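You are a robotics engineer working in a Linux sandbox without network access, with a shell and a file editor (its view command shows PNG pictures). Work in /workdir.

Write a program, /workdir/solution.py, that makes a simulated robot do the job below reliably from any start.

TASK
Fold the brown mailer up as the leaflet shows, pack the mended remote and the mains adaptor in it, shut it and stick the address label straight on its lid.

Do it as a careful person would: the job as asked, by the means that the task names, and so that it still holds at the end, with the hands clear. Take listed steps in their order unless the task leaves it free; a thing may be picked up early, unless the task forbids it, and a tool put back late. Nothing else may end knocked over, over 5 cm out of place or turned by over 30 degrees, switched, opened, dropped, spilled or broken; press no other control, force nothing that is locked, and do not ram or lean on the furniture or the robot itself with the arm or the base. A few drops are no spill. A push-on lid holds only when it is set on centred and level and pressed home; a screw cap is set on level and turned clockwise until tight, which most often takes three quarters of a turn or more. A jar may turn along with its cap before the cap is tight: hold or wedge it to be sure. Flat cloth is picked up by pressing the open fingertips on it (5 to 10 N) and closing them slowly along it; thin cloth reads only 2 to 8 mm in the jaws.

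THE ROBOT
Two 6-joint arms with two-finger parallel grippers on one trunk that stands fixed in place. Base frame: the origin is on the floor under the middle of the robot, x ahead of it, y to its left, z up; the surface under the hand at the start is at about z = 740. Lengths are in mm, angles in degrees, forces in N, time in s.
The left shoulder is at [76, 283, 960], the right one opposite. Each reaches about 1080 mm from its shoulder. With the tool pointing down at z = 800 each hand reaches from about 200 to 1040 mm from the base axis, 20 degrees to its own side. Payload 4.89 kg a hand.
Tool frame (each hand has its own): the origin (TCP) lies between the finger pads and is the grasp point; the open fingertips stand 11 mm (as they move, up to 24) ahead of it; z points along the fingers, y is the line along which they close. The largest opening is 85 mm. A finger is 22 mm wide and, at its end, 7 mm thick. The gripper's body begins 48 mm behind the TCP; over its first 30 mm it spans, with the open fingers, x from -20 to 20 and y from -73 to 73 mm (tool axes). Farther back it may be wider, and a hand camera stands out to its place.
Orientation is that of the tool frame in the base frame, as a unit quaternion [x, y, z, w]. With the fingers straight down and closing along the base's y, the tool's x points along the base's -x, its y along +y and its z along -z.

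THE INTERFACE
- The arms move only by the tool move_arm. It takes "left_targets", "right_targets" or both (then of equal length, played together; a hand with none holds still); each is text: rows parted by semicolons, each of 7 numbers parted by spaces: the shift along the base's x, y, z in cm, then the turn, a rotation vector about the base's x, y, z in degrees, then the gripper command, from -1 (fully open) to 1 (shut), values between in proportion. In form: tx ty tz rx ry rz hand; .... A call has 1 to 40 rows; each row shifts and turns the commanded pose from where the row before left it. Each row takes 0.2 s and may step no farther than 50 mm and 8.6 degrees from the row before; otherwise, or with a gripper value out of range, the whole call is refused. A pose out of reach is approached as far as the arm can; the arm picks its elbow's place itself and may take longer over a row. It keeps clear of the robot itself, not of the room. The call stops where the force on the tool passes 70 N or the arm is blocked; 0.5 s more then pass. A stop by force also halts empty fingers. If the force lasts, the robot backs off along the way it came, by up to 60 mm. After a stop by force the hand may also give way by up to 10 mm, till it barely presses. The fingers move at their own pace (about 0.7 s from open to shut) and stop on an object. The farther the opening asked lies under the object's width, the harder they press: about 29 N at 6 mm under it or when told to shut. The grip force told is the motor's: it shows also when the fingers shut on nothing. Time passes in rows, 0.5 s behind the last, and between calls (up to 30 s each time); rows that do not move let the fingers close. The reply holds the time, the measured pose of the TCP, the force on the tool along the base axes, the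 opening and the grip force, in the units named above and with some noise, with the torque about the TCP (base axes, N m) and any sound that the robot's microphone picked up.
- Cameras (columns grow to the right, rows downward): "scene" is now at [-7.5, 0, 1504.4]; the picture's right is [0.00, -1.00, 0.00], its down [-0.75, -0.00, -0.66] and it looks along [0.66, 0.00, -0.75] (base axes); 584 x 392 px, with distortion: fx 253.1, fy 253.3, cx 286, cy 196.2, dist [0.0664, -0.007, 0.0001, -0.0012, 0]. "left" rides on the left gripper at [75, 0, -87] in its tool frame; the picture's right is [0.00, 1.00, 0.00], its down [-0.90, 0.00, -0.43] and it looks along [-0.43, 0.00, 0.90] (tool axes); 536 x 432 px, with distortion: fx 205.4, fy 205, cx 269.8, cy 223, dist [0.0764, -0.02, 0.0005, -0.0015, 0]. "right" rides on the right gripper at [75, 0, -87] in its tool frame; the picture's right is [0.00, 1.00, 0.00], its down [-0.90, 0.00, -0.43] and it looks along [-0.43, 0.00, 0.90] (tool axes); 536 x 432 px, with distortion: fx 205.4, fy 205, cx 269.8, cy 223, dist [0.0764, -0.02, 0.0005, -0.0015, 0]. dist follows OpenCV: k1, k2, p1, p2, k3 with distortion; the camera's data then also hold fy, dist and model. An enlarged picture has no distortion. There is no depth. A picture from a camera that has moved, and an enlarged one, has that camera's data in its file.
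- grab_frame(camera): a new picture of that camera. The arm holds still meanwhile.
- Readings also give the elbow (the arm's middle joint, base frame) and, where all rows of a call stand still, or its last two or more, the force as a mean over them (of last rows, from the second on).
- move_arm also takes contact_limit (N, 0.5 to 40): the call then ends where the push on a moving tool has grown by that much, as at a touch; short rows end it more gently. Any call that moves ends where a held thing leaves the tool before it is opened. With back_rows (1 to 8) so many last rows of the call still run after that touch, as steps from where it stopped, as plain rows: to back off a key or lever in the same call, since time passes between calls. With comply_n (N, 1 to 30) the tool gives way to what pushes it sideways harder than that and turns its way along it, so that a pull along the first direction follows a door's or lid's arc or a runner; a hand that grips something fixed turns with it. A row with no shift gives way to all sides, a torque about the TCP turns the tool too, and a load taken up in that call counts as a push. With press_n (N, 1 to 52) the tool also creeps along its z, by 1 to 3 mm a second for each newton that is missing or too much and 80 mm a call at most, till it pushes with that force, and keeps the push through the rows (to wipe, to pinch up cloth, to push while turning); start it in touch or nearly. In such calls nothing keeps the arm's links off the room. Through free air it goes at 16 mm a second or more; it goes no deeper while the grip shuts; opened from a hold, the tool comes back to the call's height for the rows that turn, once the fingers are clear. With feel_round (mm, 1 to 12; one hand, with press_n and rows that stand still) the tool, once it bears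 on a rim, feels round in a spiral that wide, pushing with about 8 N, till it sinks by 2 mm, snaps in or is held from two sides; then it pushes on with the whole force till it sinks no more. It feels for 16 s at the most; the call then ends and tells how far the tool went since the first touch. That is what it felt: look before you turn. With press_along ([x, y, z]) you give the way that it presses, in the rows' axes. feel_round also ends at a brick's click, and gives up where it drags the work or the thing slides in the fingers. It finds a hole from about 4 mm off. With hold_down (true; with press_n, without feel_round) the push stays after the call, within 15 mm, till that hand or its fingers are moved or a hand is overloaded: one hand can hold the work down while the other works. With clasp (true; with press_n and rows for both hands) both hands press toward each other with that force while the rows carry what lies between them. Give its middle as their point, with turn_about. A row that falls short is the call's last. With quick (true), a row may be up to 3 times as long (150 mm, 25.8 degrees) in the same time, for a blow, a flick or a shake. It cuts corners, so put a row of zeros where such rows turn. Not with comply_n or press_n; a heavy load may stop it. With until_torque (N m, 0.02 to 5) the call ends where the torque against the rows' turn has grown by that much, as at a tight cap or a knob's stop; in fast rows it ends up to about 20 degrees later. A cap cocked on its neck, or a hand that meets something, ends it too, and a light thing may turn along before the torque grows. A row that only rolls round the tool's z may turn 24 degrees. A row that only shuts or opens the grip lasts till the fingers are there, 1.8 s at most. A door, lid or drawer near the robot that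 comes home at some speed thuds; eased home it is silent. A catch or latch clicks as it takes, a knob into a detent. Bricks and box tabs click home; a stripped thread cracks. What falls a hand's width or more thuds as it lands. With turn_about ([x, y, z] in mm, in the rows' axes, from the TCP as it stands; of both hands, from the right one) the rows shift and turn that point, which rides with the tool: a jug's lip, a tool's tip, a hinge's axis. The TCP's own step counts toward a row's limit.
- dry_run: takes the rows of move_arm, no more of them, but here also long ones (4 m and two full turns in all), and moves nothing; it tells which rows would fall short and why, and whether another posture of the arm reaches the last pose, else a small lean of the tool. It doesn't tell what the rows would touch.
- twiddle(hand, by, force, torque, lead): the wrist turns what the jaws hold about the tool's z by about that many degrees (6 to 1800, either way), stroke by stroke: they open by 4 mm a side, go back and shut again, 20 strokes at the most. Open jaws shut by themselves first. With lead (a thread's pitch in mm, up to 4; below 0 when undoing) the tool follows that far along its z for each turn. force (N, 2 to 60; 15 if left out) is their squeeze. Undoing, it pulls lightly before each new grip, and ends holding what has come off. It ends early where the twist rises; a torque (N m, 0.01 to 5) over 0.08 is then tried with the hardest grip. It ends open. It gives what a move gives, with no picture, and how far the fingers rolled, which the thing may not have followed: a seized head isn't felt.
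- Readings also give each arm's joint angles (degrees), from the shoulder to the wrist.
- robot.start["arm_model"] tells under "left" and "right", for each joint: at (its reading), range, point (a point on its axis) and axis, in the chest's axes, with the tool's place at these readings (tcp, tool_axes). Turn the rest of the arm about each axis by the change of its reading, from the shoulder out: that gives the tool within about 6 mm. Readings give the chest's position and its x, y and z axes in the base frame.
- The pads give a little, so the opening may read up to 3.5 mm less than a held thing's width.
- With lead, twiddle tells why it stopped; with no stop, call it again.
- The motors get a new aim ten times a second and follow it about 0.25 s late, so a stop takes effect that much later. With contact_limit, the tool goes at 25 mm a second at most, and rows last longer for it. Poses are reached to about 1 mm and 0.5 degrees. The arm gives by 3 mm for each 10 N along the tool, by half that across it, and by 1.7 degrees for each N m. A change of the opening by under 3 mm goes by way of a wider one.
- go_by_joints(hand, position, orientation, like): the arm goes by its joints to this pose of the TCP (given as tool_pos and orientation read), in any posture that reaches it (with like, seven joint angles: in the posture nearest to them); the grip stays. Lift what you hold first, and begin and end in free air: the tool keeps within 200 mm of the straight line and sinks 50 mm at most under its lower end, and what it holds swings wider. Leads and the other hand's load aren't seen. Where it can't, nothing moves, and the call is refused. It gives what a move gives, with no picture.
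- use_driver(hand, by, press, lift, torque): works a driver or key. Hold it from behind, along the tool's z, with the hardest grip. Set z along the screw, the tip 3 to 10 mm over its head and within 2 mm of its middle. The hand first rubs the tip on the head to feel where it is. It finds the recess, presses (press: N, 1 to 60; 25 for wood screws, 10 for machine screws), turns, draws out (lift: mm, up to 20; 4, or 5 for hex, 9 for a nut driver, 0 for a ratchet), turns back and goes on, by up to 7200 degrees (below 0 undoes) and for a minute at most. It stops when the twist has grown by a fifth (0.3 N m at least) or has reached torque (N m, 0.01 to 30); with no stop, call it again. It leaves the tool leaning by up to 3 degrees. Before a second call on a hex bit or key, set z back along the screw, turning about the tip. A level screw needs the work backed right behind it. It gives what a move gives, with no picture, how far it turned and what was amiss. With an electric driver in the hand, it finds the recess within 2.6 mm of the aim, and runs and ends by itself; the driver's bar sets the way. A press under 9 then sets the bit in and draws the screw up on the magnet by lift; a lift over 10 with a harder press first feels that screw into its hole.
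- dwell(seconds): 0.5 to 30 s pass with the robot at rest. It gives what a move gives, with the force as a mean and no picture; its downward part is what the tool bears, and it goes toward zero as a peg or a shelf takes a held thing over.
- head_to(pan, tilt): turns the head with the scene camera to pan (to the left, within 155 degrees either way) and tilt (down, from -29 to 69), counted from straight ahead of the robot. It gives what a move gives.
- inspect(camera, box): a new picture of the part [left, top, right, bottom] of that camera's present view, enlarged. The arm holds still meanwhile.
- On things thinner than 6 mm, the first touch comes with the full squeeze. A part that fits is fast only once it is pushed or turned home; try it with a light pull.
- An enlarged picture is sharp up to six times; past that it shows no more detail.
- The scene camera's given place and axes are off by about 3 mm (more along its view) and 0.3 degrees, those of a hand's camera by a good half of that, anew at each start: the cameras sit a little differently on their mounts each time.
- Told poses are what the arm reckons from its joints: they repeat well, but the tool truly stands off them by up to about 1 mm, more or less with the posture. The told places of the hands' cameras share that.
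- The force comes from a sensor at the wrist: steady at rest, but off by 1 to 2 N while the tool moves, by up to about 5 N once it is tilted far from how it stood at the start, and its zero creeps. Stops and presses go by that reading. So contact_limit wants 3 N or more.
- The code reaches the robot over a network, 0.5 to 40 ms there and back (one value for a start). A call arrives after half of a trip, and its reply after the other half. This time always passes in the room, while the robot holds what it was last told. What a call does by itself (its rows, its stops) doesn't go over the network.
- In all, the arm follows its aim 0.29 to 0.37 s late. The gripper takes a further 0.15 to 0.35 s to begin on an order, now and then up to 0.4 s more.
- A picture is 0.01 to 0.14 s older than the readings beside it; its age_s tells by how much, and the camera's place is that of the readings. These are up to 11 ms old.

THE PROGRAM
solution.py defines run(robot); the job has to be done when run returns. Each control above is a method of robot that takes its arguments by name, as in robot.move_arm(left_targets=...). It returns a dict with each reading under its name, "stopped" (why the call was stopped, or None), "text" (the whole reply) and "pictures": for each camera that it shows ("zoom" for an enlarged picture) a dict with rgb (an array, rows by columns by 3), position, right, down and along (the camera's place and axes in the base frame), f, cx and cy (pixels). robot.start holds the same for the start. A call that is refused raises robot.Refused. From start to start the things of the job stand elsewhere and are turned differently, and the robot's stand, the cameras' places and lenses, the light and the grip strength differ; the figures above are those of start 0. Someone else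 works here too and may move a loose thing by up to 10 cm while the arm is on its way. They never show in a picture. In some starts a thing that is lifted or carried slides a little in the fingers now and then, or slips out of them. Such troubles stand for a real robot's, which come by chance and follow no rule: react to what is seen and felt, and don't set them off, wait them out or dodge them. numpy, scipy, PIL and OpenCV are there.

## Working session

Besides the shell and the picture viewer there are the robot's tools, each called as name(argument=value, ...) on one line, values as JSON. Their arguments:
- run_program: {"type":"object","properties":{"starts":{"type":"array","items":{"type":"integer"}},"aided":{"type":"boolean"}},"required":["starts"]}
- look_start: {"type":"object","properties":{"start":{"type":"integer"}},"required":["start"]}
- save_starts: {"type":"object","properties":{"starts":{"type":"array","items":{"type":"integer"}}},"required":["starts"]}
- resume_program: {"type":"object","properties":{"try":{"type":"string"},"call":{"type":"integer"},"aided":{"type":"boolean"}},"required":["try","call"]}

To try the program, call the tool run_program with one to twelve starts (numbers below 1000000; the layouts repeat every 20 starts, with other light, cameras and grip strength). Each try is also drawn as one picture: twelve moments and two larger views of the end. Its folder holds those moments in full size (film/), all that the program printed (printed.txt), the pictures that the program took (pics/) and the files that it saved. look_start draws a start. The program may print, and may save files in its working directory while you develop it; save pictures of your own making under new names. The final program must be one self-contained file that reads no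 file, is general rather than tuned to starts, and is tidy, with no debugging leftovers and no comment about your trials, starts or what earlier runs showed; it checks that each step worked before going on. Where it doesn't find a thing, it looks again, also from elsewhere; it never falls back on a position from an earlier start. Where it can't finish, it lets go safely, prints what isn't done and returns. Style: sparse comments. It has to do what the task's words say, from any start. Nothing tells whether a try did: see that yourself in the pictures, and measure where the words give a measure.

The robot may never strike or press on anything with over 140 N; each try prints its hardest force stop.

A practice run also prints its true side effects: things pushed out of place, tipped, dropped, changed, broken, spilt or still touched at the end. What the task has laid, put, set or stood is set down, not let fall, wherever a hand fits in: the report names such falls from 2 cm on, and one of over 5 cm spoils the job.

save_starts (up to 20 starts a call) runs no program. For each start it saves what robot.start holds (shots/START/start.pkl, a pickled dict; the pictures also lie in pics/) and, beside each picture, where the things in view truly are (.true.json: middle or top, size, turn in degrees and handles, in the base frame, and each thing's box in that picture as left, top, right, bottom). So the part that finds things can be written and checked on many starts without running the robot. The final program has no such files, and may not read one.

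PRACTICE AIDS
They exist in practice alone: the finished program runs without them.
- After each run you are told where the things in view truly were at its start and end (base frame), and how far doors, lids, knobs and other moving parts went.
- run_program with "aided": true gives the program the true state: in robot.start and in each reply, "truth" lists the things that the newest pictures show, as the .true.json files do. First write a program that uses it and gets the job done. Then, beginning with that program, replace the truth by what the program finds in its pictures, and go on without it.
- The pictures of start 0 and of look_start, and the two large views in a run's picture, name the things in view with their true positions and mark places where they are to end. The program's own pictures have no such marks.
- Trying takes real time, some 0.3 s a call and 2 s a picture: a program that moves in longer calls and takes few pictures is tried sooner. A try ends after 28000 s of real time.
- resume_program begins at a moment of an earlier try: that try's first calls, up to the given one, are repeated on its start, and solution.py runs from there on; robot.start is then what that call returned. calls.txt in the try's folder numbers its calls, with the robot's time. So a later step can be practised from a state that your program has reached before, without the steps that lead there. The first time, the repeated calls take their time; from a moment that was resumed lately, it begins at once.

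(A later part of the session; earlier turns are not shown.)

```bash
cd /workdir; grep -h "raise_back" runs/049_start7/detail.txt | tail -n +8 | cut -c1-170 | head -22
```

```text
#166 t290 raise_back/hold/bear l[-25.6 -15.9 7.2] F[-3 -1 21] g0.0 box[-0.6 0.3]-0.5 
#167 t291 raise_back/hold/bear l[-25.7 -15.9 7.1] F[-1 0 30] g0.0 box[-0.6 0.3]-0.5 
#168 t292 raise_back/hold/push l[-25.7 -16. 7.1] F[-2 0 35] g0.0 box[-0.6 0.3]-0.5 
#169 t293 raise_back/fix l[-25.7 -15.9 7.1] F[-2 0 35] g0.0 box[-0.6 0.4]-0.5 
raise_back/fix #170 t293 [-0.6 0.4]-0.5>[-0.5 -0.4]-0.4 0.95/60
#171 t299 raise_back/settle l[-25.6 -16.7 7.1] F[-1 0 35] g0.0 r[89.9 186.4 6.6] F[0 1 0] g40.0 box[-0.5 -0.4]-0.4 
#172 t300 raise_back/settle l[-25.6 -16.7 7.1] F[-2 0 34] g0.0 r[89.7 185.7 7.] F[0 0 0] g40.0 box[-0.5 -0.4]-0.4 
#173 t302 raise_back/pinch/grip l[-25.6 -16.7 7.1] F[-2 0 34] g0.0 r[89.5 185.5 5.6] F[0 0 0] g2.7 box[-0.5 -0.4]-0.4 RLidw=90 
#174 t304 raise_back l[-25.4 -16.7 7.] F[-2 0 34] g0.0 r[90.1 163.4 54.6] F[-3 9 6] g2.7 box[0.4 -0.8]-0.4 Lid=41 bW=5 
#175 t308 raise_back l[-25.6 -16.8 7.1] F[-2 0 35] g0.0 r[90. 185.5 7.1] F[2 -2 0] g2.7 box[-0.5 -0.4]-0.4 Lid=-4 bW=2 
#176 t312 raise_back l[-25.5 -16.6 7.1] F[-1 1 35] g0.0 r[89.3 128.7 107.8] F[-4 2 -4] g2.7 box[-0.5 -0.4]-0.4 Lid=3 bW=52 
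#177 t314 raise_back l[-25.5 -16.7 7.] F[-1 -1 35] g0.0 r[90. 166. 69.] F[-2 0 -2] g2.7 box[0.4 -0.8]-0.4 Lid=-8 bW=33 
#178 t315 raise_back l[-25.4 -16.9 7.] F[-1 -1 35] g0.0 r[90.5 171.1 55.9] F[2 10 3] g2.7 box[0.4 -0.8]-0.4 Lid=-19 
#179 t317 raise_back l[-25.5 -17.7 7.] F[-2 -2 35] g0.0 r[91.7 159.7 69.9] F[5 16 6] g3.2 box[0. -1.7]-0.4 Lid=-21 bW=41 
#180 t319 raise_back l[-25.8 -18.1 7.] F[-3 -3 36] g0.0 r[91.7 126.1 100.8] F[4 18 21] g3.2 box[-0.4 -2.6]-1.4 Lid=-14 bW=58 
#181 t321 raise_back l[-25.6 -18. 7.] F[-2 -3 35] g0.0 r[91.3 82.3 102.] F[2 7 14] g2.7 box[-0.4 -2.6]-1.4 Lid=38 bW=52 
#182 t323 raise_back l[-25.6 -18. 7.] F[-2 -3 35] g0.0 r[90.8 57.5 94.9] F[1 8 14] g2.7 box[-0.4 -2.6]-1.4 Lid=56 T=32 bW=58 
#183 t324 raise_back l[-25.6 -18.1 7.] F[-1 -3 35] g0.0 r[90.7 42.6 86.6] F[-1 7 15] g2.7 box[-0.4 -2.6]-1.4 Lid=66 T=18 bW=63 
#184 t332 raise_back l[-25.6 -18.1 7.] F[-2 -3 35] g0.0 box[0.5 -3.]-1.4 
#185 t335 raise_back l[-25.9 -16.6 7.4] F[-2 0 35] g0.0 r[88.3 110.6 94.7] F[-4 -6 -5] g3.2 box[-0.9 -1.3]-0.4 Lid=30 T=40 bW=41 
#186 t337 raise_back/let_go/grip l[-25.9 -16.5 7.4] F[-2 1 34] g0.0 r[88.4 109.6 96.7] F[-1 1 1] g40.0 box[-0.9 -1.3]-0.4 bW=28 
#187 t338 raise_back/let_go l[-25.9 -16.5 7.4] F[-2 2 34] g0.0 r[89.8 87. 152.3] F[-1 1 1] g40.0 box[-0.9 -1.3]-0.4 
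```

```bash
cd /workdir; sed 's/  */ /g; s/\[ /[/g; s/ \]/]/g' runs/040_start0/log.txt | grep -A1 "^back(" | grep -v "^--" | paste - - | cut -c1-170;  grep -h "raise_back r\|raise_back l" runs/049_start0/detail.txt | cut -d' ' -f1,11- | cut -c1-120 | head -7; echo; grep -h "raise_back l" runs/049_start3/detail.txt | cut -d' ' -f1,11- | cut -c1-120 | head -7; grep -h "peel_label\|stick" runs/049_start0/detail.txt | head -14 | cut -c1-210
```

```text
back(0, 50) #77 t148 r[89.4 162.9 53.3] F[-1 6 1] g2.8 box[1. 0.3]+0/0 Lid=44 bW=4	 M [2.8 2.8 2.7]
back(0, 2) #78 t151 r[89.9 185.1 5.9] F[2 -2 -1] g2.8 box[1. 0.3]+0/0 Lid=-0 bW=0	 M [0.8 -1.2 0.]
back(55, 55) #79 t155 r[89.5 129.1 106.7] F[3 0 -8] g2.8 box[0.8 1.2]+0/0 Lid=2 bW=54	 M [4.3 2.6 3.2]
back(40, 20) #80 t157 r[89.3 165.5 68.6] F[-1 0 -4] g2.8 box[0.8 1.2]+0/0 Lid=-17 bW=38	 M [4.8 0.8 -0.2]
back(45, 0) #81 t159 r[89.5 170. 53.7] F[0 6 -1] g2.8 box[1. 0.3]+0/0 Lid=-32	 M [5.4 -0.5 0.1]
back(60, 0) #82 t160 r[90.1 158.2 65.5] F[1 10 1] g2.8 box[1. 0.3]+0/0 Lid=-45 bW=52	 M [5.1 -0.2 -0.9]
back(90, 15) #83 t162 r[90.2 120.8 92.9] F[3 8 7] g2.8 box[1. 0.3]+0/0 Lid=-61 bW=83	 M [2.4 -0.6 -0.3]
back(120, 30) #84 t164 r[90.1 78.6 99.3] F[6 1 12] g3.2 box[1. 0.3]+0/0 Lid=-79 bW=114	 M [-1.9 -0.3 -1.3]
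back(140, 40) #85 t166 r[90.1 53.1 92.5] F[5 -2 10] g3.2 box[1. 0.3]+0/0 Lid=-91 bW=135	 M [-1.4 2.1 0.1]
back(155, 47) #86 t168 r[89.9 39.7 86.] F[6 2 16] g2.8 box[1. 0.3]+0/0 LbE=-26 Lid=-97 RbE=-26 bW=147	 M [1.2 1.6 1.2]
#190 r[89.5 162.1 54.3] F[1 6 2] g2.8 box[-0.5 -0.8]+0.0 Lid=45 bW=3 
#191 r[90. 185.2 6.8] F[4 2 -1] g2.8 box[-0.5 -0.8]+0.0 Lid=-1 bW=1 
#192 r[89.5 130. 106.4] F[3 5 -1] g2.8 box[-0.5 -0.8]+0.0 Lid=6 bW=51 
#193 r[89.8 166.2 68.] F[1 3 -1] g2.8 box[-0.5 -0.8]+0.0 Lid=-13 bW=36 
#194 r[90.1 169.6 52.2] F[3 11 2] g2.8 box[-0.5 -0.8]+0.0 Lid=-34 bW=39 
#195 r[90.1 156.6 64.3] F[2 11 3] g2.8 box[-0.5 -0.8]-1.0 Lid=-50 bW=54 
#196 r[89.8 119.9 91.1] F[4 7 7] g2.8 box[-0.5 -0.8]-1.0 Lid=-66 bW=85 

#284 r[89.7 163. 53.9] F[4 6 3] g3.2 box[-0.6 -1.9]-0.2 Lid=43 bW=4 
#285 r[90.1 185. 6.5] F[3 -2 -2] g3.2 box[-0.6 -1.9]-0.2 Lid=-3 bW=2 
#286 r[89.1 129. 107.1] F[2 1 -5] g3.2 box[-0.6 -0.9]-0.2 Lid=6 bW=51 
#287 r[89.3 165.8 69.8] F[1 2 0] g3.2 box[-0.6 -0.9]-0.2 Lid=-8 bW=33 
#288 r[90.5 170.8 55.3] F[0 11 3] g3.2 box[-0.6 -1.9]-0.2 Lid=-21 
#289 r[91.4 159.9 69.] F[5 16 8] g3.2 box[0.4 -2.9]-1.2 bW=40 
#290 r[91.2 122. 94.9] F[6 12 12] g3.2 box[0.4 -2.9]-1.2 Lid=11 bW=45 
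#470 t899 stick_label/peel_label/travel l[-335.4 -176.5 319.8] F[0 1 0] g0.0 r[382.5 73.6 187.7] F[0 1 -1] g0.0 box[-0.7 -1.3]+0.4 lab[384.5 91.4 75.]-8/0 z[814.0, 816.0] 
#471 t900 stick_label/peel_label box[-0.7 -1.3]+0.4 lab[384.5 91.4 75.]-8/0 z[814.0, 816.0] 
#473 t905 stick_label/peel_label/travel r[344.1 43.4 128.5] F[3 0 -1] g22.1 box[-0.7 -1.3]+0.4 lab[384.5 91.4 75.]-8/0 z[814.0, 816.0] 
#474 t908 stick_label/peel_label/settle r[344.3 43.3 74.] F[2 0 -1] g22.1 box[-0.7 -1.3]+0.4 lab[384.5 91.4 75.]-8/0 z[814.0, 816.0] 
#475 t909 stick_label/peel_label/settle r[343.3 44.1 73.9] F[3 0 -1] g22.1 box[-0.7 -1.3]+0.4 lab[384.5 91.4 75.]-8/0 z[814.0, 816.0] 
#476 t911 stick_label/peel_label/settle r[346.4 68.4 77.1] F[3 -1 -1] g22.1 box[-0.7 -1.3]+0.4 lab[384.5 91.4 75.]-8/0 z[814.0, 816.0] 
#477 t912 stick_label/peel_label/settle r[346.7 65.7 85.9] F[3 0 -1] g22.1 box[-0.7 -1.3]+0.4 lab[384.5 91.4 78.]-8/0 z[814.0, 822.0] 
#478 t913 stick_label/peel_label/settle r[346.7 64.6 86.6] F[3 0 -2] g22.1 box[-0.7 -1.3]+0.4 lab[384.5 91.4 78.]-8/0 z[814.0, 823.0] 
#479 t914 stick_label/peel_label/grip r[346.4 65. 86.8] F[3 1 -1] g0.5 box[-0.7 -1.3]+0.4 lab[384.5 91.4 84.]-8/0 z[814.0, 833.0] 
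#480 t919 stick_label/peel_label r[348.7 80.5 95.4] F[1 0 0] g0.5 box[-0.7 -1.3]+0.4 lab[387.5 91.6 90.]-8/0 z[814.0, 846.0] 
#481 t921 stick_label/peel_label r[348.7 80.5 95.4] F[1 0 -1] g0.5 box[-0.7 -1.3]+0.4 lab[387.5 91.6 90.]-8/0 z[814.0, 846.0] STOP row 3 (right hand): the force on the tool changed by as muc 
** !STOP #481 stick_label/peel_label stopped in row 3 (right hand): the force on the tool changed by as much as was asked; the commanded pose now l
#482 t921 stick_label/peel_label r[348.7 80.9 95.4] F[3 -2 -1] g0.5 box[-0.7 -1.3]+0.4 lab[387.5 91.6 90.]-8/0 z[814.0, 846.0] 
** PRINT #482 Trying again to stick the label on: the label would not come off.
```

```bash
cd /workdir; ls; ls dev; wc -l dev/*.py
```

```text
bak
dev
geo.py
pics
runs
shots
solution.py
start0
core.py
core2.py
data.py
dbg.py
dbg_old.py
e1.py
e10.py
e11.py
e2.py
e3.py
e4.py
e5.py
e6.py
e7.py
e8.py
e9.py
fake.py
feas.py
feas2.py
find.py
fold.py
gr.py
job.py
l.sh
lay.py
lib0.py
mk.sh
mont.py
ortho.py
pack.py
plan.py
rec.pkl
see.py
t1.py
t10.py
t2.py
t3.py
t4.py
t5.py
t6.py
t7.py
t8.py
t9.py
tables.pkl
tri.py
work.py
   257 dev/core.py
   247 dev/core2.py
    17 dev/data.py
    90 dev/dbg.py
    58 dev/dbg_old.py
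    21 dev/e1.py
    22 dev/e10.py
    18 dev/e11.py
    33 dev/e2.py
    17 dev/e3.py
    22 dev/e4.py
    31 dev/e5.py
    12 dev/e6.py
     9 dev/e7.py
    11 dev/e8.py
    19 dev/e9.py
    62 dev/fake.py
    50 dev/feas.py
    52 dev/feas2.py
   195 dev/find.py
   274 dev/fold.py
    19 dev/gr.py
   360 dev/job.py
    18 dev/lay.py
    79 dev/lib0.py
    15 dev/mont.py
    28 dev/ortho.py
    64 dev/pack.py
   162 dev/plan.py
   104 dev/see.py
    14 dev/t1.py
     5 dev/t10.py
    11 dev/t2.py
    12 dev/t3.py
    16 dev/t4.py
     8 dev/t5.py
    14 dev/t6.py
    13 dev/t7.py
    34 dev/t8.py
     7 dev/t9.py
     9 dev/tri.py
   337 dev/work.py
  2846 total
```

```bash
cd /workdir/dev; cat core.py
```

```text
import itertools
import math
import re

import cv2
import numpy as np
from scipy.spatial.transform import Rotation

HANDS = ('left', 'right')
HAND, SIDE = {-1: 'left', 1: 'right'}, {'left': -1, 'right': 1}
SHOULDER = {'left': np.array([60.0, 420.0, 960.0]), 'right': np.array([60.0, -420.0, 960.0])}
UP = np.array([0.0, 0.0, 1.0])
DOWN = np.diag([-1.0, 1.0, -1.0])


class Slip(Exception):
    """A step went wrong and may be tried again."""


class Trouble(Exception):
    """The job cannot go on."""


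def vec(*a):
    return np.array(a, float)


def unit(v):
    return np.asarray(v, float) / np.linalg.norm(v)


def sin(a):
    return np.sin(np.radians(a))


def cos(a):
    return np.cos(np.radians(a))


def wrap(a, period=360.0):
    return (a + period / 2) % period - period / 2


def turn(x=0.0, y=0.0, z=0.0):
    return Rotation.from_rotvec([x, y, z], degrees=True).as_matrix()


def rotvec(R):
    return Rotation.from_matrix(R).as_rotvec(degrees=True)


def attitude(lean_x=0.0, lean_y=0.0, twist=0.0):
    """Tool axes for a hand whose body leans towards +x and +y. At twist 0 its camera is on the -x side."""
    return turn(-lean_y, lean_x) @ turn(z=twist) @ DOWN


def leans(hand, pose):
    """The arguments of attitude that give this pose, with the twist inside the wrist's range."""
    body = -pose.R[:, 2]
    side = math.hypot(body[0], body[1])
    lean = body[:2] / max(side, 1e-9) * math.degrees(math.atan2(side, body[2]))
    middle = math.degrees(heading(hand, pose)[0][0])
    return vec(*lean, middle + wrap(-rotvec(attitude(*lean).T @ pose.R)[2] - middle))


def heading(hand, pose):
    """Which way the plane of the arm points, and how far the wrist is from the shoulder."""
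    dx, dy, _ = np.split(pose.p - 242 * pose.R[..., 2] - SHOULDER[hand], 3, -1)
    span = np.maximum(np.hypot(dx, dy), 135)
    return np.arctan2(dy, dx) - SIDE[hand] * np.arcsin(134 / span), span


def tip_reach(gap):
    """How far the fingertips stand ahead of the TCP."""
    return math.sqrt(57.15 ** 2 - (max(gap, 0.0) / 2 - 5.2) ** 2) - 32.9


class Pose:
    def __init__(self, p, R, gap):
        self.p, self.R, self.gap = np.asarray(p, float), R, gap

    def shifted(self, d):
        return Pose(self.p + d, self.R, self.gap)

    def opened(self, gap):
        return Pose(self.p, self.R, gap)

    def row(self, to):
        grip = np.clip(1 - to.gap / 42.5, -1, 1)
        return ' '.join('%.4f' % v for v in (*(to.p - self.p) / 10, *rotvec(to.R @ self.R.T), grip))


class Frame:
    """A place on the table with a heading."""

    def __init__(self, x, y, z, yaw):
        self.o, self.yaw = vec(x, y, z), yaw
        self.R = vec((cos(yaw), -sin(yaw), 0), (sin(yaw), cos(yaw), 0), UP)

    def at(self, p):
        return self.o + np.asarray(p, float) @ self.R.T

    def local(self, p):
        return (np.asarray(p, float) - self.o) @ self.R

    def pose(self, p, R, gap=0.0, x=0.0, y=0.0, z=0.0):
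        """The pose that puts the point (x, y, z), counted from between the fingertips, at p."""
        R = self.R @ R
        return Pose(self.at(p) - R @ vec(x, y, z + tip_reach(gap)), R, gap)

    def carry(self, pose):
        return Pose(self.at(pose.p), self.R @ pose.R, pose.gap)

    def moved(self, u, v, yaw=0.0):
        return Frame(*self.at((u, v, 0)), self.yaw + yaw)

    def offset(self, other, lever=200.0, period=360.0):
        return np.linalg.norm(self.o - other.o) + lever * abs(math.radians(wrap(self.yaw - other.yaw, period)))


HERE = Frame(0, 0, 0, 0)


def stack(poses):
    return Pose([pose.p for pose in poses], np.array([pose.R for pose in poses]), max(pose.gap for pose in poses))


HAND_BALLS = vec((0, 45, -60, 24), (0, -45, -60, 24), (0, 0, -70, 30), (0, 0, -112, 40), (0, 0, -150, 42), (0, 0, -195, 44),
                 (0, 0, -242, 48), (0, 0, -268, 44), (82, 0, -98, 25), (50, 0, -105, 22), (-33, 0, -102, 25))


def dot(a, b):
    return (a * b).sum(-1, keepdims=True)


def balls(hand, pose):
    """The hand and its arm as rows of x, y, z, radius, and the room left to the limits of its joints. Takes stacks of poses too."""
    side, base, wrist = SIDE[hand], SHOULDER[hand], pose.p - 242 * pose.R[..., 2]
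    pan, span = heading(hand, pose)
    ahead = np.cos(pan) * (1, 0, 0) + np.sin(pan) * (0, 1, 0)
    across = side * np.cross(UP, ahead)
    link = side * np.cross(pose.R[..., 2], across)
    bend = np.sqrt(dot(link, link)) + 1e-9
    link = link / bend
    knuckle = wrist - 100 * link
    x, z = dot(knuckle - base, ahead), dot(knuckle - base, UP)
    reach = np.hypot(x, z)
    near = np.clip(reach, 40, 816)
    rise = np.arctan2(z, x) + np.arccos((425 ** 2 + near ** 2 - 392 ** 2) / (850 * near))
    elbow = base + 425 * (ahead * np.cos(rise) + UP * np.sin(rise))
    pitch = 90 + np.degrees(np.arccos((near ** 2 - 425 ** 2 - 392 ** 2) / (850 * 392)) - rise + np.arctan2(dot(link, UP), dot(link, ahead)))
    roll = np.degrees(np.arccos(np.clip(-dot(pose.R[..., 0], link), -1, 1)))
    room = np.min([span - 180, reach - 125, 812 - reach, 4 * (271 - pitch), 4 * (172 - roll), 300 * (bend - 0.25)], 0)[..., 0]

    local = np.vstack([[(0, k * (pose.gap / 2 + y), z, r) for k in (-1, 1) for y, z, r in ((3, 9, 14), (12, -20, 20))], HAND_BALLS])
    parts = [(wrist - k * link, 46) for k in (50, 100, 125)] + [(knuckle - k * across, 50) for k in (60, 127)]
    parts += [(p, 46) for p in np.linspace(knuckle - 127 * across, elbow + 7 * across, 7)]
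    parts += [(p, 62) for p in np.linspace(elbow + 138 * across, base + 138 * across, 5)]
    centres = np.concatenate([pose.p[..., None, :] + local[:, :3] @ np.swapaxes(pose.R, -1, -2), np.stack([p for p, _ in parts], -2)], -2)
    return np.concatenate([centres, 0 * centres[..., :1] + vec(*local[:, 3], *[r for _, r in parts])[:, None]], -1), room


def spacing(a, b):
    a, b = a[..., :, None, :], b[..., None, :, :]
    return (np.linalg.norm(a[..., :3] - b[..., :3], axis=-1) - a[..., 3] - b[..., 3]).min((-1, -2))


class Arms:
    def __init__(self, robot):
        self.robot = robot
        self.reply, self.clicks = robot.start, 0
        self.aim = {h: self.pose(h) for h in HANDS}

    def pose(self, hand):
        R = Rotation.from_quat(self.reply[hand + '_orientation']).as_matrix()
        return Pose(self.reply[hand + '_tool_pos'], R, self.gap(hand))

    def gap(self, hand):
        return min(85.0, self.reply[hand + '_finger_gap'])

    def tip(self, hand):
        now = self.pose(hand)
        return now.p + now.R[:, 2] * tip_reach(now.gap)

    def force(self, hand):
        return vec(*self.reply[hand + '_wrist_force'])

    def shapes(self):
        return np.vstack([balls(h, self.pose(h))[0] for h in HANDS])

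    def sync(self, hand):
        self.aim[hand] = self.pose(hand).opened(self.aim[hand].gap)

    def spread(self, paths, step):
        poses = {h: [self.aim[h]] for h in paths}
        for i in range(max(map(len, paths.values()))):
            legs = {h: np.array([(*e.p, *leans(h, e), e.gap) for e in (poses[h][-1], p[min(i, len(p) - 1)])]) for h, p in paths.items()}
            n = math.ceil(max(max(np.linalg.norm((b - a)[:3]) / step, (math.hypot(*(b - a)[3:5]) + abs(b - a)[5]) / min(8.4, 2.5 + step / 2), 1)
                              for a, b in legs.values()) - 1e-6)
            for h, (a, b) in legs.items():
                poses[h] += [Pose(x[:3], attitude(*x[3:6]), x[6]) for x in np.linspace(a, b, n + 1)[1:]]
        return poses

    def _play(self, paths, step, options):
        poses = self.spread(paths, step)
        for k in range(0, max(map(len, poses.values())) - 1, 40):
            targets = {h + '_targets': ';'.join(map(Pose.row, p[k:k + 40], p[k + 1:])) for h, p in poses.items()}
            self.reply = self.robot.move_arm(**targets, **options)
            self.clicks += self.reply.get('heard', '').count('click')
            stopped = self.reply['stopped']
            if stopped:
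                row = re.search(r'row (\d+)', stopped)
                done = k + (int(row.group(1)) if row else 1)
                for h, p in poses.items():
                    self.aim[h] = self.pose(h).opened(p[done].gap)
                return stopped, {h: p[done:] for h, p in poses.items()}
        self.aim.update({h: p[-1] for h, p in poses.items()})
        return None, None

    def move(self, paths, step=40.0, **options):
        """Plays lists of poses, one list a hand, in step with each other. Returns why it stopped, if it did."""
        paths = {h: p if isinstance(p, list) else [p] for h, p in paths.items()}
        for _ in range(4):
            stopped, paths = self._play(paths, step, options)
            if not stopped or 'left the tool' not in stopped:
                break
        if stopped and 'passed its limit' in stopped:
            raise Slip('a hand ran into something')
        return stopped

    def settle(self, hand, goal, step=40.0):
        """Feels its way through free air to a pose and takes out what error is left."""
        if self.move({hand: goal}, step, contact_limit=7):
            raise Slip('something is in the way of the %s hand' % hand)
        if np.linalg.norm(self.pose(hand).p - goal.p) > 0.9:
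            self.sync(hand)
            self.move({hand: goal})

    def touch(self, hand, goal, limit=4.0):
        return self.move({hand: goal}, 2.0, contact_limit=limit) is not None

    def push(self, hand, along, newtons, path=None, step=5.0, **options):
        """Keeps a force along a direction, at rest or through a path."""
        stopped = self.move({hand: path or [self.aim[hand]] * 7}, step, press_n=newtons,
                            press_along=[float(v) for v in along], **options)
        now = self.pose(hand)
        give = 0.15 * (along + now.R[:, 2] * (now.R[:, 2] @ along))
        self.aim[hand] = Pose(now.p + give * newtons, self.aim[hand].R, self.aim[hand].gap)
        return stopped

    def grip(self, hand, gap):
        self.aim[hand] = self.aim[hand].opened(gap)
        self.move({hand: [self.aim[hand]] * 2})

    def wait(self, seconds):
        self.reply = self.robot.dwell(seconds=seconds)
        self.clicks += self.reply.get('heard', '').count('click')
```

```bash
cd /workdir/dev; cat work.py
```

```text
GIVE = 0.25


class Grip:
    """A hand's hold on an item, across its width, with the tool pitched along its length."""

    def __init__(self, hand, name, pitch):
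        self.hand, self.name, self.pitch, self.width = hand, name, pitch, ITEMS[name][0]

    def pose(self, R, underside=(0, 0, 0)):
        height = {'remote': 5.0, 'adaptor': 12.0}[self.name] + 0.15 * abs(self.pitch)
        return HERE.pose(underside - R[:, 2] * height, R @ turn(y=self.pitch), self.width)


class Worker:
    """Finds the things, gets the hands about, and shifts things on the table."""

    def __init__(self, robot):
        self.robot, self.arms = robot, Arms(robot)
        self.mounts = {hand: np.zeros(6) for hand in HANDS}
        self.site = self.box = self.holder = self.load = None
        self.angles = {}

    def look(self, hands=HANDS):
        self.arms.wait(0.5)
        return [View(self.robot.grab_frame(camera=h)['pictures'][h], self.arms.shapes(), h, self.mounts[h]) for h in hands]

    def lookout(self, hand, place, height, twist=90.0):
        toward = unit(place.local(SHOULDER[hand])[:2])
        poses = [place.pose((0, 0, 0), attitude(*toward * lean, twist), z=height) for lean in range(0, 43, 6)]
        return poses[np.argmax(np.minimum(self.site.room(hand, stack(poses))[1], 20))]

    def look_over(self, point, apart, height, twists=(90.0, 90.0)):
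        """Pictures from both hands, one on each side of a point on the table."""
        middle = Frame(*point[:2], TABLE_Z, self.site.table.yaw)
        pairs = [{h: self.lookout(h, middle.moved(SIDE[h] * (apart / 2 + wide), 0), height, twist) for h, twist in zip(HANDS, twists)}
                 for wide in (0, 30, 60, 90, 120)]
        self.travel(max(pairs, key=lambda pair: min(self.site.room_both(pair), 15)))
        return self.look()

    def fit_mailer(self, views, guess, **options):
        sure = [k for k, name in enumerate(NAMES) if is_sure(name, self.angles)]
        return Fit(views, guess, mailer_faces(self.angles), sure, CARD, **options)

    def spot_item(self, views, name):
        width, length, height = ITEMS[name]
        _, guess = find_block(views, self.site.table, (width, length, 0.6 * height), -WARM)
        fit = fit_item(views, guess, name)
        return fit.frame if fit.share() > 0.6 else None

    def survey(self):
        table = find_table([View(self.robot.start['pictures']['scene'], self.arms.shapes())])
        for pan in (-30, 20, -55):
            if table is None:
                self.robot.head_to(pan=pan, tilt=45)
                table = find_table([View(self.robot.grab_frame(camera='scene')['pictures']['scene'], self.arms.shapes())])
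        if table is None:
            raise Trouble('the table was not found')
        self.site = site = Site(table)
        for along, deep in ((410, 215), (340, 150), (470, 290)):
            self.rise(HANDS, 320)
            views = self.look_over(table.at((along, deep, 0)), 420, 380) + self.look_over(table.at((along - 20, deep, 0)), 260, 380, (0, 180))
            mailer = self.fit_mailer(views, find_mailer(views, table, {}, table.moved(0, 0))[1], learn=True)
            if not mailer.share() > 0.75:
                continue
            self.box, self.mounts = mailer.frame, {view.camera: view.mount for view in views}
            self.site = site = Site(find_table(views) or table)
            site.label, site.items = find_label(views, table), {name: self.spot_item(views, name) for name in ITEMS}
            if site.label and all(site.items.values()):
                return site.map(views)
            site.items = {}
        raise Trouble('the mailer, the remote, the adaptor and the label were not all found')

    def overview(self):
        """Finds the mailer afresh from above, and returns the pictures."""
        for shift in ((0, 0, 0), (60, -70, 0), (-60, 70, 0)):
            views = self.look_over(self.box.at((0, 40, 0)) + self.site.table.R @ shift, 260, 300)
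            fit = self.fit_mailer(views, self.box)
            if not fit.share() > 0.75:
                fit = self.fit_mailer(views, find_mailer(views, self.site.table, self.angles, self.box)[1])
            if fit.share() > 0.7:
                self.box = fit.frame
                return views
        raise Trouble('the mailer was not found again')

    def fix(self, hands=HANDS):
        """Corrects the mailer's place from where the hands are."""
        fit = self.fit_mailer(self.look(hands), self.box, reaches=(7, 4, 3))
        if fit.share() < 0.5 or fit.frame.offset(self.box, 100) > 14:
            raise Slip('the mailer is not where it was')
        if fit.share() >= 0.5:
            self.box = fit.frame

    def seek(self, name):
        """Finds an item afresh, first where it was last."""
        last, table = self.site.items[name], self.site.table
        for point in (last.o, table.at((250, 200, 0)), table.at((300, 380, 0)), table.at((550, 200, 0))):
            found = self.spot_item(self.look_over(point, 260, 330), name)
            if found:
                self.site.items[name] = found
                return found
        raise Trouble('the %s was not found again' % name)

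    def safe(self):
        return max(90.0, 25 + max(face[:, 2].max() for face in mailer_faces(self.angles)))

    def over(self, pose, height):
        tip = pose.p[2] + pose.R[2, 2] * tip_reach(pose.gap)
        return pose.shifted(UP * max(0.0, TABLE_Z + height - tip))

    def rise(self, hands, height):
        arms = self.arms
        if self.holder and self.holder[0] in hands:
            self.let_up()
        paths = {h: self.over(arms.aim[h], height) for h in hands}
        paths = {h: pose for h, pose in paths.items() if pose.p[2] > arms.aim[h].p[2] + 1}
        if paths:
            arms.move(paths)
        for h in paths:
            arms.sync(h)

    def aside(self, hand, other):
        """A resting pose, clear of the other hand's pose."""
        outward = -SIDE[hand]
        poses = [Frame(*SHOULDER[hand][:2], TABLE_Z, outward * a).pose((380, 0, 320), attitude()) for a in range(0, 61, 12)]
        shapes, room = self.site.room(hand, stack(poses))
        return poses[np.argmax(2 * np.minimum(room, 25) + np.minimum(spacing(shapes, balls(HAND[outward], other)[0]), 170) / 4)]

    def alone(self, hand, pose):
        other = HAND[-SIDE[hand]]
        return {hand: pose, other: self.aside(other, pose)}

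    def room_along(self, paths):
        poses = self.arms.spread({h: paths.get(h, [self.arms.aim[h]]) for h in HANDS}, 30.0)
        (a, left), (b, right) = (self.site.room(h, stack(poses[h])) for h in HANDS)
        return np.min([left, right, spacing(a, b)], 0)

    def travel(self, goals, height=None):
        """Brings the hands over their goals, above the things on the table and past each other."""
        arms, height = self.arms, height or self.safe()
        self.rise(goals, height)
        goals = {h: self.over(goal, height) for h, goal in goals.items()}
        ways = {}
        for h, goal in goals.items():
            now, rest = arms.aim[h], self.aside(h, arms.aim[HAND[-SIDE[h]]]).opened(goal.gap)
            ways[h] = [[goal]], [[goal, goal], [now, goal], [rest, goal], [self.over(now, 320), self.over(goal, 320)]]
        routes = [dict(zip(goals, paths)) for k in (0, 1) for paths in itertools.product(*(ways[h][k] for h in goals))]
        routes = [{h: path + [goals[h]] * (path[-1] is not goals[h]) for h, path in route.items()} for route in routes]
        best = -np.inf, None
        for route in routes:
            room = self.room_along(route)
            lack = room.min() - min(15, room[0] - 3, room[-1] - 3)
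            best = max(best, (lack, route), key=lambda pair: pair[0])
            if lack >= 0:
                break
        if best[0] < -25:
            raise Trouble('the hands have no way past each other')
        if arms.move(best[1]):
            raise Slip('a hand was stopped on its way')

    def hold(self, hand, pose, newtons, brace=(0, 0)):
        """Pins the card down with a fingertip, braced against the push to come."""
        arms = self.arms
        arms.settle(hand, pose.shifted(UP * 8), 10)
        zero = arms.force(hand)
        arms.move({hand: pose.shifted(-UP * 1.5)}, 5)
        self.holder = hand, arms.tip(hand)
        self.bear(hand, UP * newtons - self.box.R @ vec(*brace, 0), (0.7, 1), zero)
        if (arms.force(hand) - zero)[2] < newtons / 3:
            raise Slip('the finger found no card to hold')
        arms.push(hand, -UP, newtons, [arms.aim[hand]] * 3, hold_down=True)
        self.follow()

    def bear(self, hand, force, shares, zero):
        """Leans on what the hand touches till it is pushed back with this force."""
        arms = self.arms
        for share in shares:
            miss = force * share - (arms.force(hand) - zero)
            arms.move({hand: arms.aim[hand].shifted(-miss * GIVE * (1, 1, 1.3))}, 3)

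    def let_up(self):
        hand, self.holder = self.holder[0], None
        self.arms.move({hand: self.arms.aim[hand].shifted(UP * 22)}, 6)
        self.arms.sync(hand)

    def follow(self):
        """The card moves with the finger that holds it down."""
        hand, was = self.holder
        now = self.arms.tip(hand)
        self.box.o[:2] += (now - was)[:2]
        self.holder = hand, now

    def pinch(self, hand, what):
        self.arms.grip(hand, 0)
        if not 1.5 < self.arms.gap(hand) < 8:
            raise Slip('the fingers missed the ' + what)

    def let_go(self, hand, gap, back):
        self.arms.grip(hand, gap)
        self.arms.move({hand: self.arms.aim[hand].shifted(-self.arms.aim[hand].R[:, 2] * back)}, 15)

    def drag(self, places):
        """Takes the mailer through the places, or as far as the hands can in one go."""
        arms, site, upright = self.arms, self.site, 'front' in self.angles
        if upright:
            grips = [{h: stance(0, -62.5, 42, 0, -3, twist, 30)} for h in HANDS for twist in (0, 180)]
        else:
            twist = 90 + wrap(site.table.yaw - places[len(places) // 2].yaw)
            spots = vec((-133, 0), (133, 0), (-204, 0), (204, 0), (0, -91), *[(0, 181)] * ('back' not in self.angles))
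            grips = [{'left': stance(*a, 3, *unit(a - b) * lean, twist), 'right': stance(*b, 3, *unit(b - a) * lean, twist)}
                     for a, b in itertools.permutations(spots, 2) if np.linalg.norm(a - b) > 220 for lean in (0, 15)]

        def merit(grip):
            poses = {h: stack([place.carry(pose) for place in places]) for h, pose in grip.items()}
            rooms = [site.room(h, pose)[1] for h, pose in poses.items()]
            rooms += [site.chart.pick(site.inside, pose.p + 24 * pose.R[..., 2]) - 8 for pose in poses.values() if not upright]
            room = np.minimum.accumulate(np.min(rooms + [site.room_both(poses)] if len(poses) > 1 else rooms, 0))
            return int((room > 3).sum()), room[room > 3].min(initial=60)

        grip = max(grips, key=merit)
        places = places[1:merit(grip)[0]]
        if not places:
            raise Trouble('the mailer is out of reach')
        goals = {h: self.box.carry(pose) for h, pose in grip.items()}
        self.travel(self.alone(*goals.popitem()) if upright else goals)
        self.fix(list(grip))
        zero = {}
        for h, pose in grip.items():
            arms.settle(h, self.box.carry(pose).shifted(UP * 8 * (not upright)), 10)
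            zero[h] = arms.force(h)[2]
            if upright:
                self.pinch(h, 'front wall')
        sink = {h: 0.0 for h in grip}
        for place in [self.box] * 3 * (not upright) + places:
            arms.move({h: place.carry(pose).shifted(-UP * sink[h]).opened(0) for h, pose in grip.items()}, 8)
            sink = {h: sink[h] + (12 + zero[h] - arms.force(h)[2]) * GIVE * (not upright) for h in grip}
        self.box = places[-1]
        for h in grip if upright else ():
            self.let_go(h, 24, 45)
        self.overview()

    def grasps(self, grip, places):
        """For each place, the room at the better way round to grasp an item there, and that grasp."""
        ways = [[place.carry(grip.pose(attitude(0, 0, twist))) for place in places] for twist in (90, 270)]
        rooms = np.array([np.min([self.site.room(grip.hand, stack(way).shifted(UP * up))[1] for up in (0, 120)], 0) for way in ways])
        return rooms.max(0), [ways[k][i] for i, k in enumerate(rooms.argmax(0))]

    def grips(self, name):
        """The ways in which an item can be taken where it lies."""
        grips = [Grip(hand, name, pitch) for pitch in (0, 18, -18) for hand in HANDS]
        grips = [self.load] if self.load else [grip for grip in grips if self.grasps(grip, [self.site.items[name]])[0][0] > 0]
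        if not grips:
            raise Trouble('the %s is out of reach' % name)
        return grips

    def pick(self, grip):
        arms, hand, name = self.arms, grip.hand, grip.name
        ready = lambda: self.grasps(grip, [self.site.items[name]])[1][0].opened(grip.width + 24)
        self.travel(self.alone(hand, ready()))
        for height in (None, 50):
            if height:
                arms.settle(hand, self.over(ready(), height), 20)
            fit = fit_item(self.look([hand]), self.site.items[name], name)
            if fit.share() < 0.5:
                self.seek(name)
                raise Slip('the %s is not where it was' % name)
            self.site.items[name] = fit.frame
        arms.settle(hand, self.over(ready(), 40))
        arms.settle(hand, ready(), 8)
        arms.grip(hand, 0)
        if abs(arms.gap(hand) - grip.width) > 5:
            raise Slip('the fingers missed the ' + name)
        self.load = grip
        arms.move({hand: arms.aim[hand].shifted(UP * 30)}, 8)
        self.check_load()

    def check_load(self):
        grip = self.load
        if self.arms.gap(grip.hand) < grip.width - 8:
            self.load = None
            self.seek(grip.name)
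            raise Slip('the %s slipped out' % grip.name)

    def set_down(self, goal, play):
        """Lowers the load till it touches, and lets it go."""
        arms, grip, goal = self.arms, self.load, goal.opened(0)
        arms.settle(grip.hand, goal.shifted(UP * 20), 10)
        self.check_load()
        arms.touch(grip.hand, goal.shifted(-UP), 5)
        self.load = None
        self.let_go(grip.hand, grip.width + play, 85)

    def park(self, name, zone):
        """Sets an item down out of the mailer's way."""
        spots, options = self.site.spots(name, zone), []
        for grip in self.grips(name) if spots else ():
            rooms, poses = self.grasps(grip, spots)
            options += [(k + 20 * abs(grip.pitch), grip, spots[k], poses[k].opened(0)) for k in np.flatnonzero(rooms > 12)[:1]]
        if not options:
            raise Trouble('there is no place to put the %s aside' % name)
        _, grip, spot, goal = min(options, key=lambda option: option[0])
        if not self.load:
            self.pick(grip)
        self.travel(self.alone(grip.hand, goal), self.safe() + 10)
        self.check_load()
        self.set_down(goal, 20)
        self.site.items[name] = spot

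    def make_room(self, number):
        """Moves the items and the mailer as far as a stage needs it."""
        site = self.site
        if number and site.margins(number, [self.box])[0] >= 4:
            chain = [([number], [self.box])]
        else:
            chain = site.chain(number, self.box)
        zone = site.swept(chain)
        for name in sorted(site.items, key=lambda name: not self.load or name != self.load.name):
            if site.lies_in(name, zone) or self.load:
                self.park(name, zone)
        goal = chain[0][1][-1]
        for _ in range(4):
            if self.box.offset(goal) < 12:
                return
            self.drag(site.way(number, self.box, goal))
        if site.margins(number, [self.box])[0] < 0:
            raise Trouble('the mailer could not be brought within reach')

    def withdraw(self):
        """Lets go of the card and takes the hands up."""
        for hand in HANDS:
            if not self.holder or self.holder[0] != hand:
                self.arms.sync(hand)
                if 0.3 < self.arms.gap(hand) < 25 and self.arms.aim[hand].gap < 1:
                    self.let_go(hand, 25, 40)
        self.rise(HANDS, self.safe())
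```

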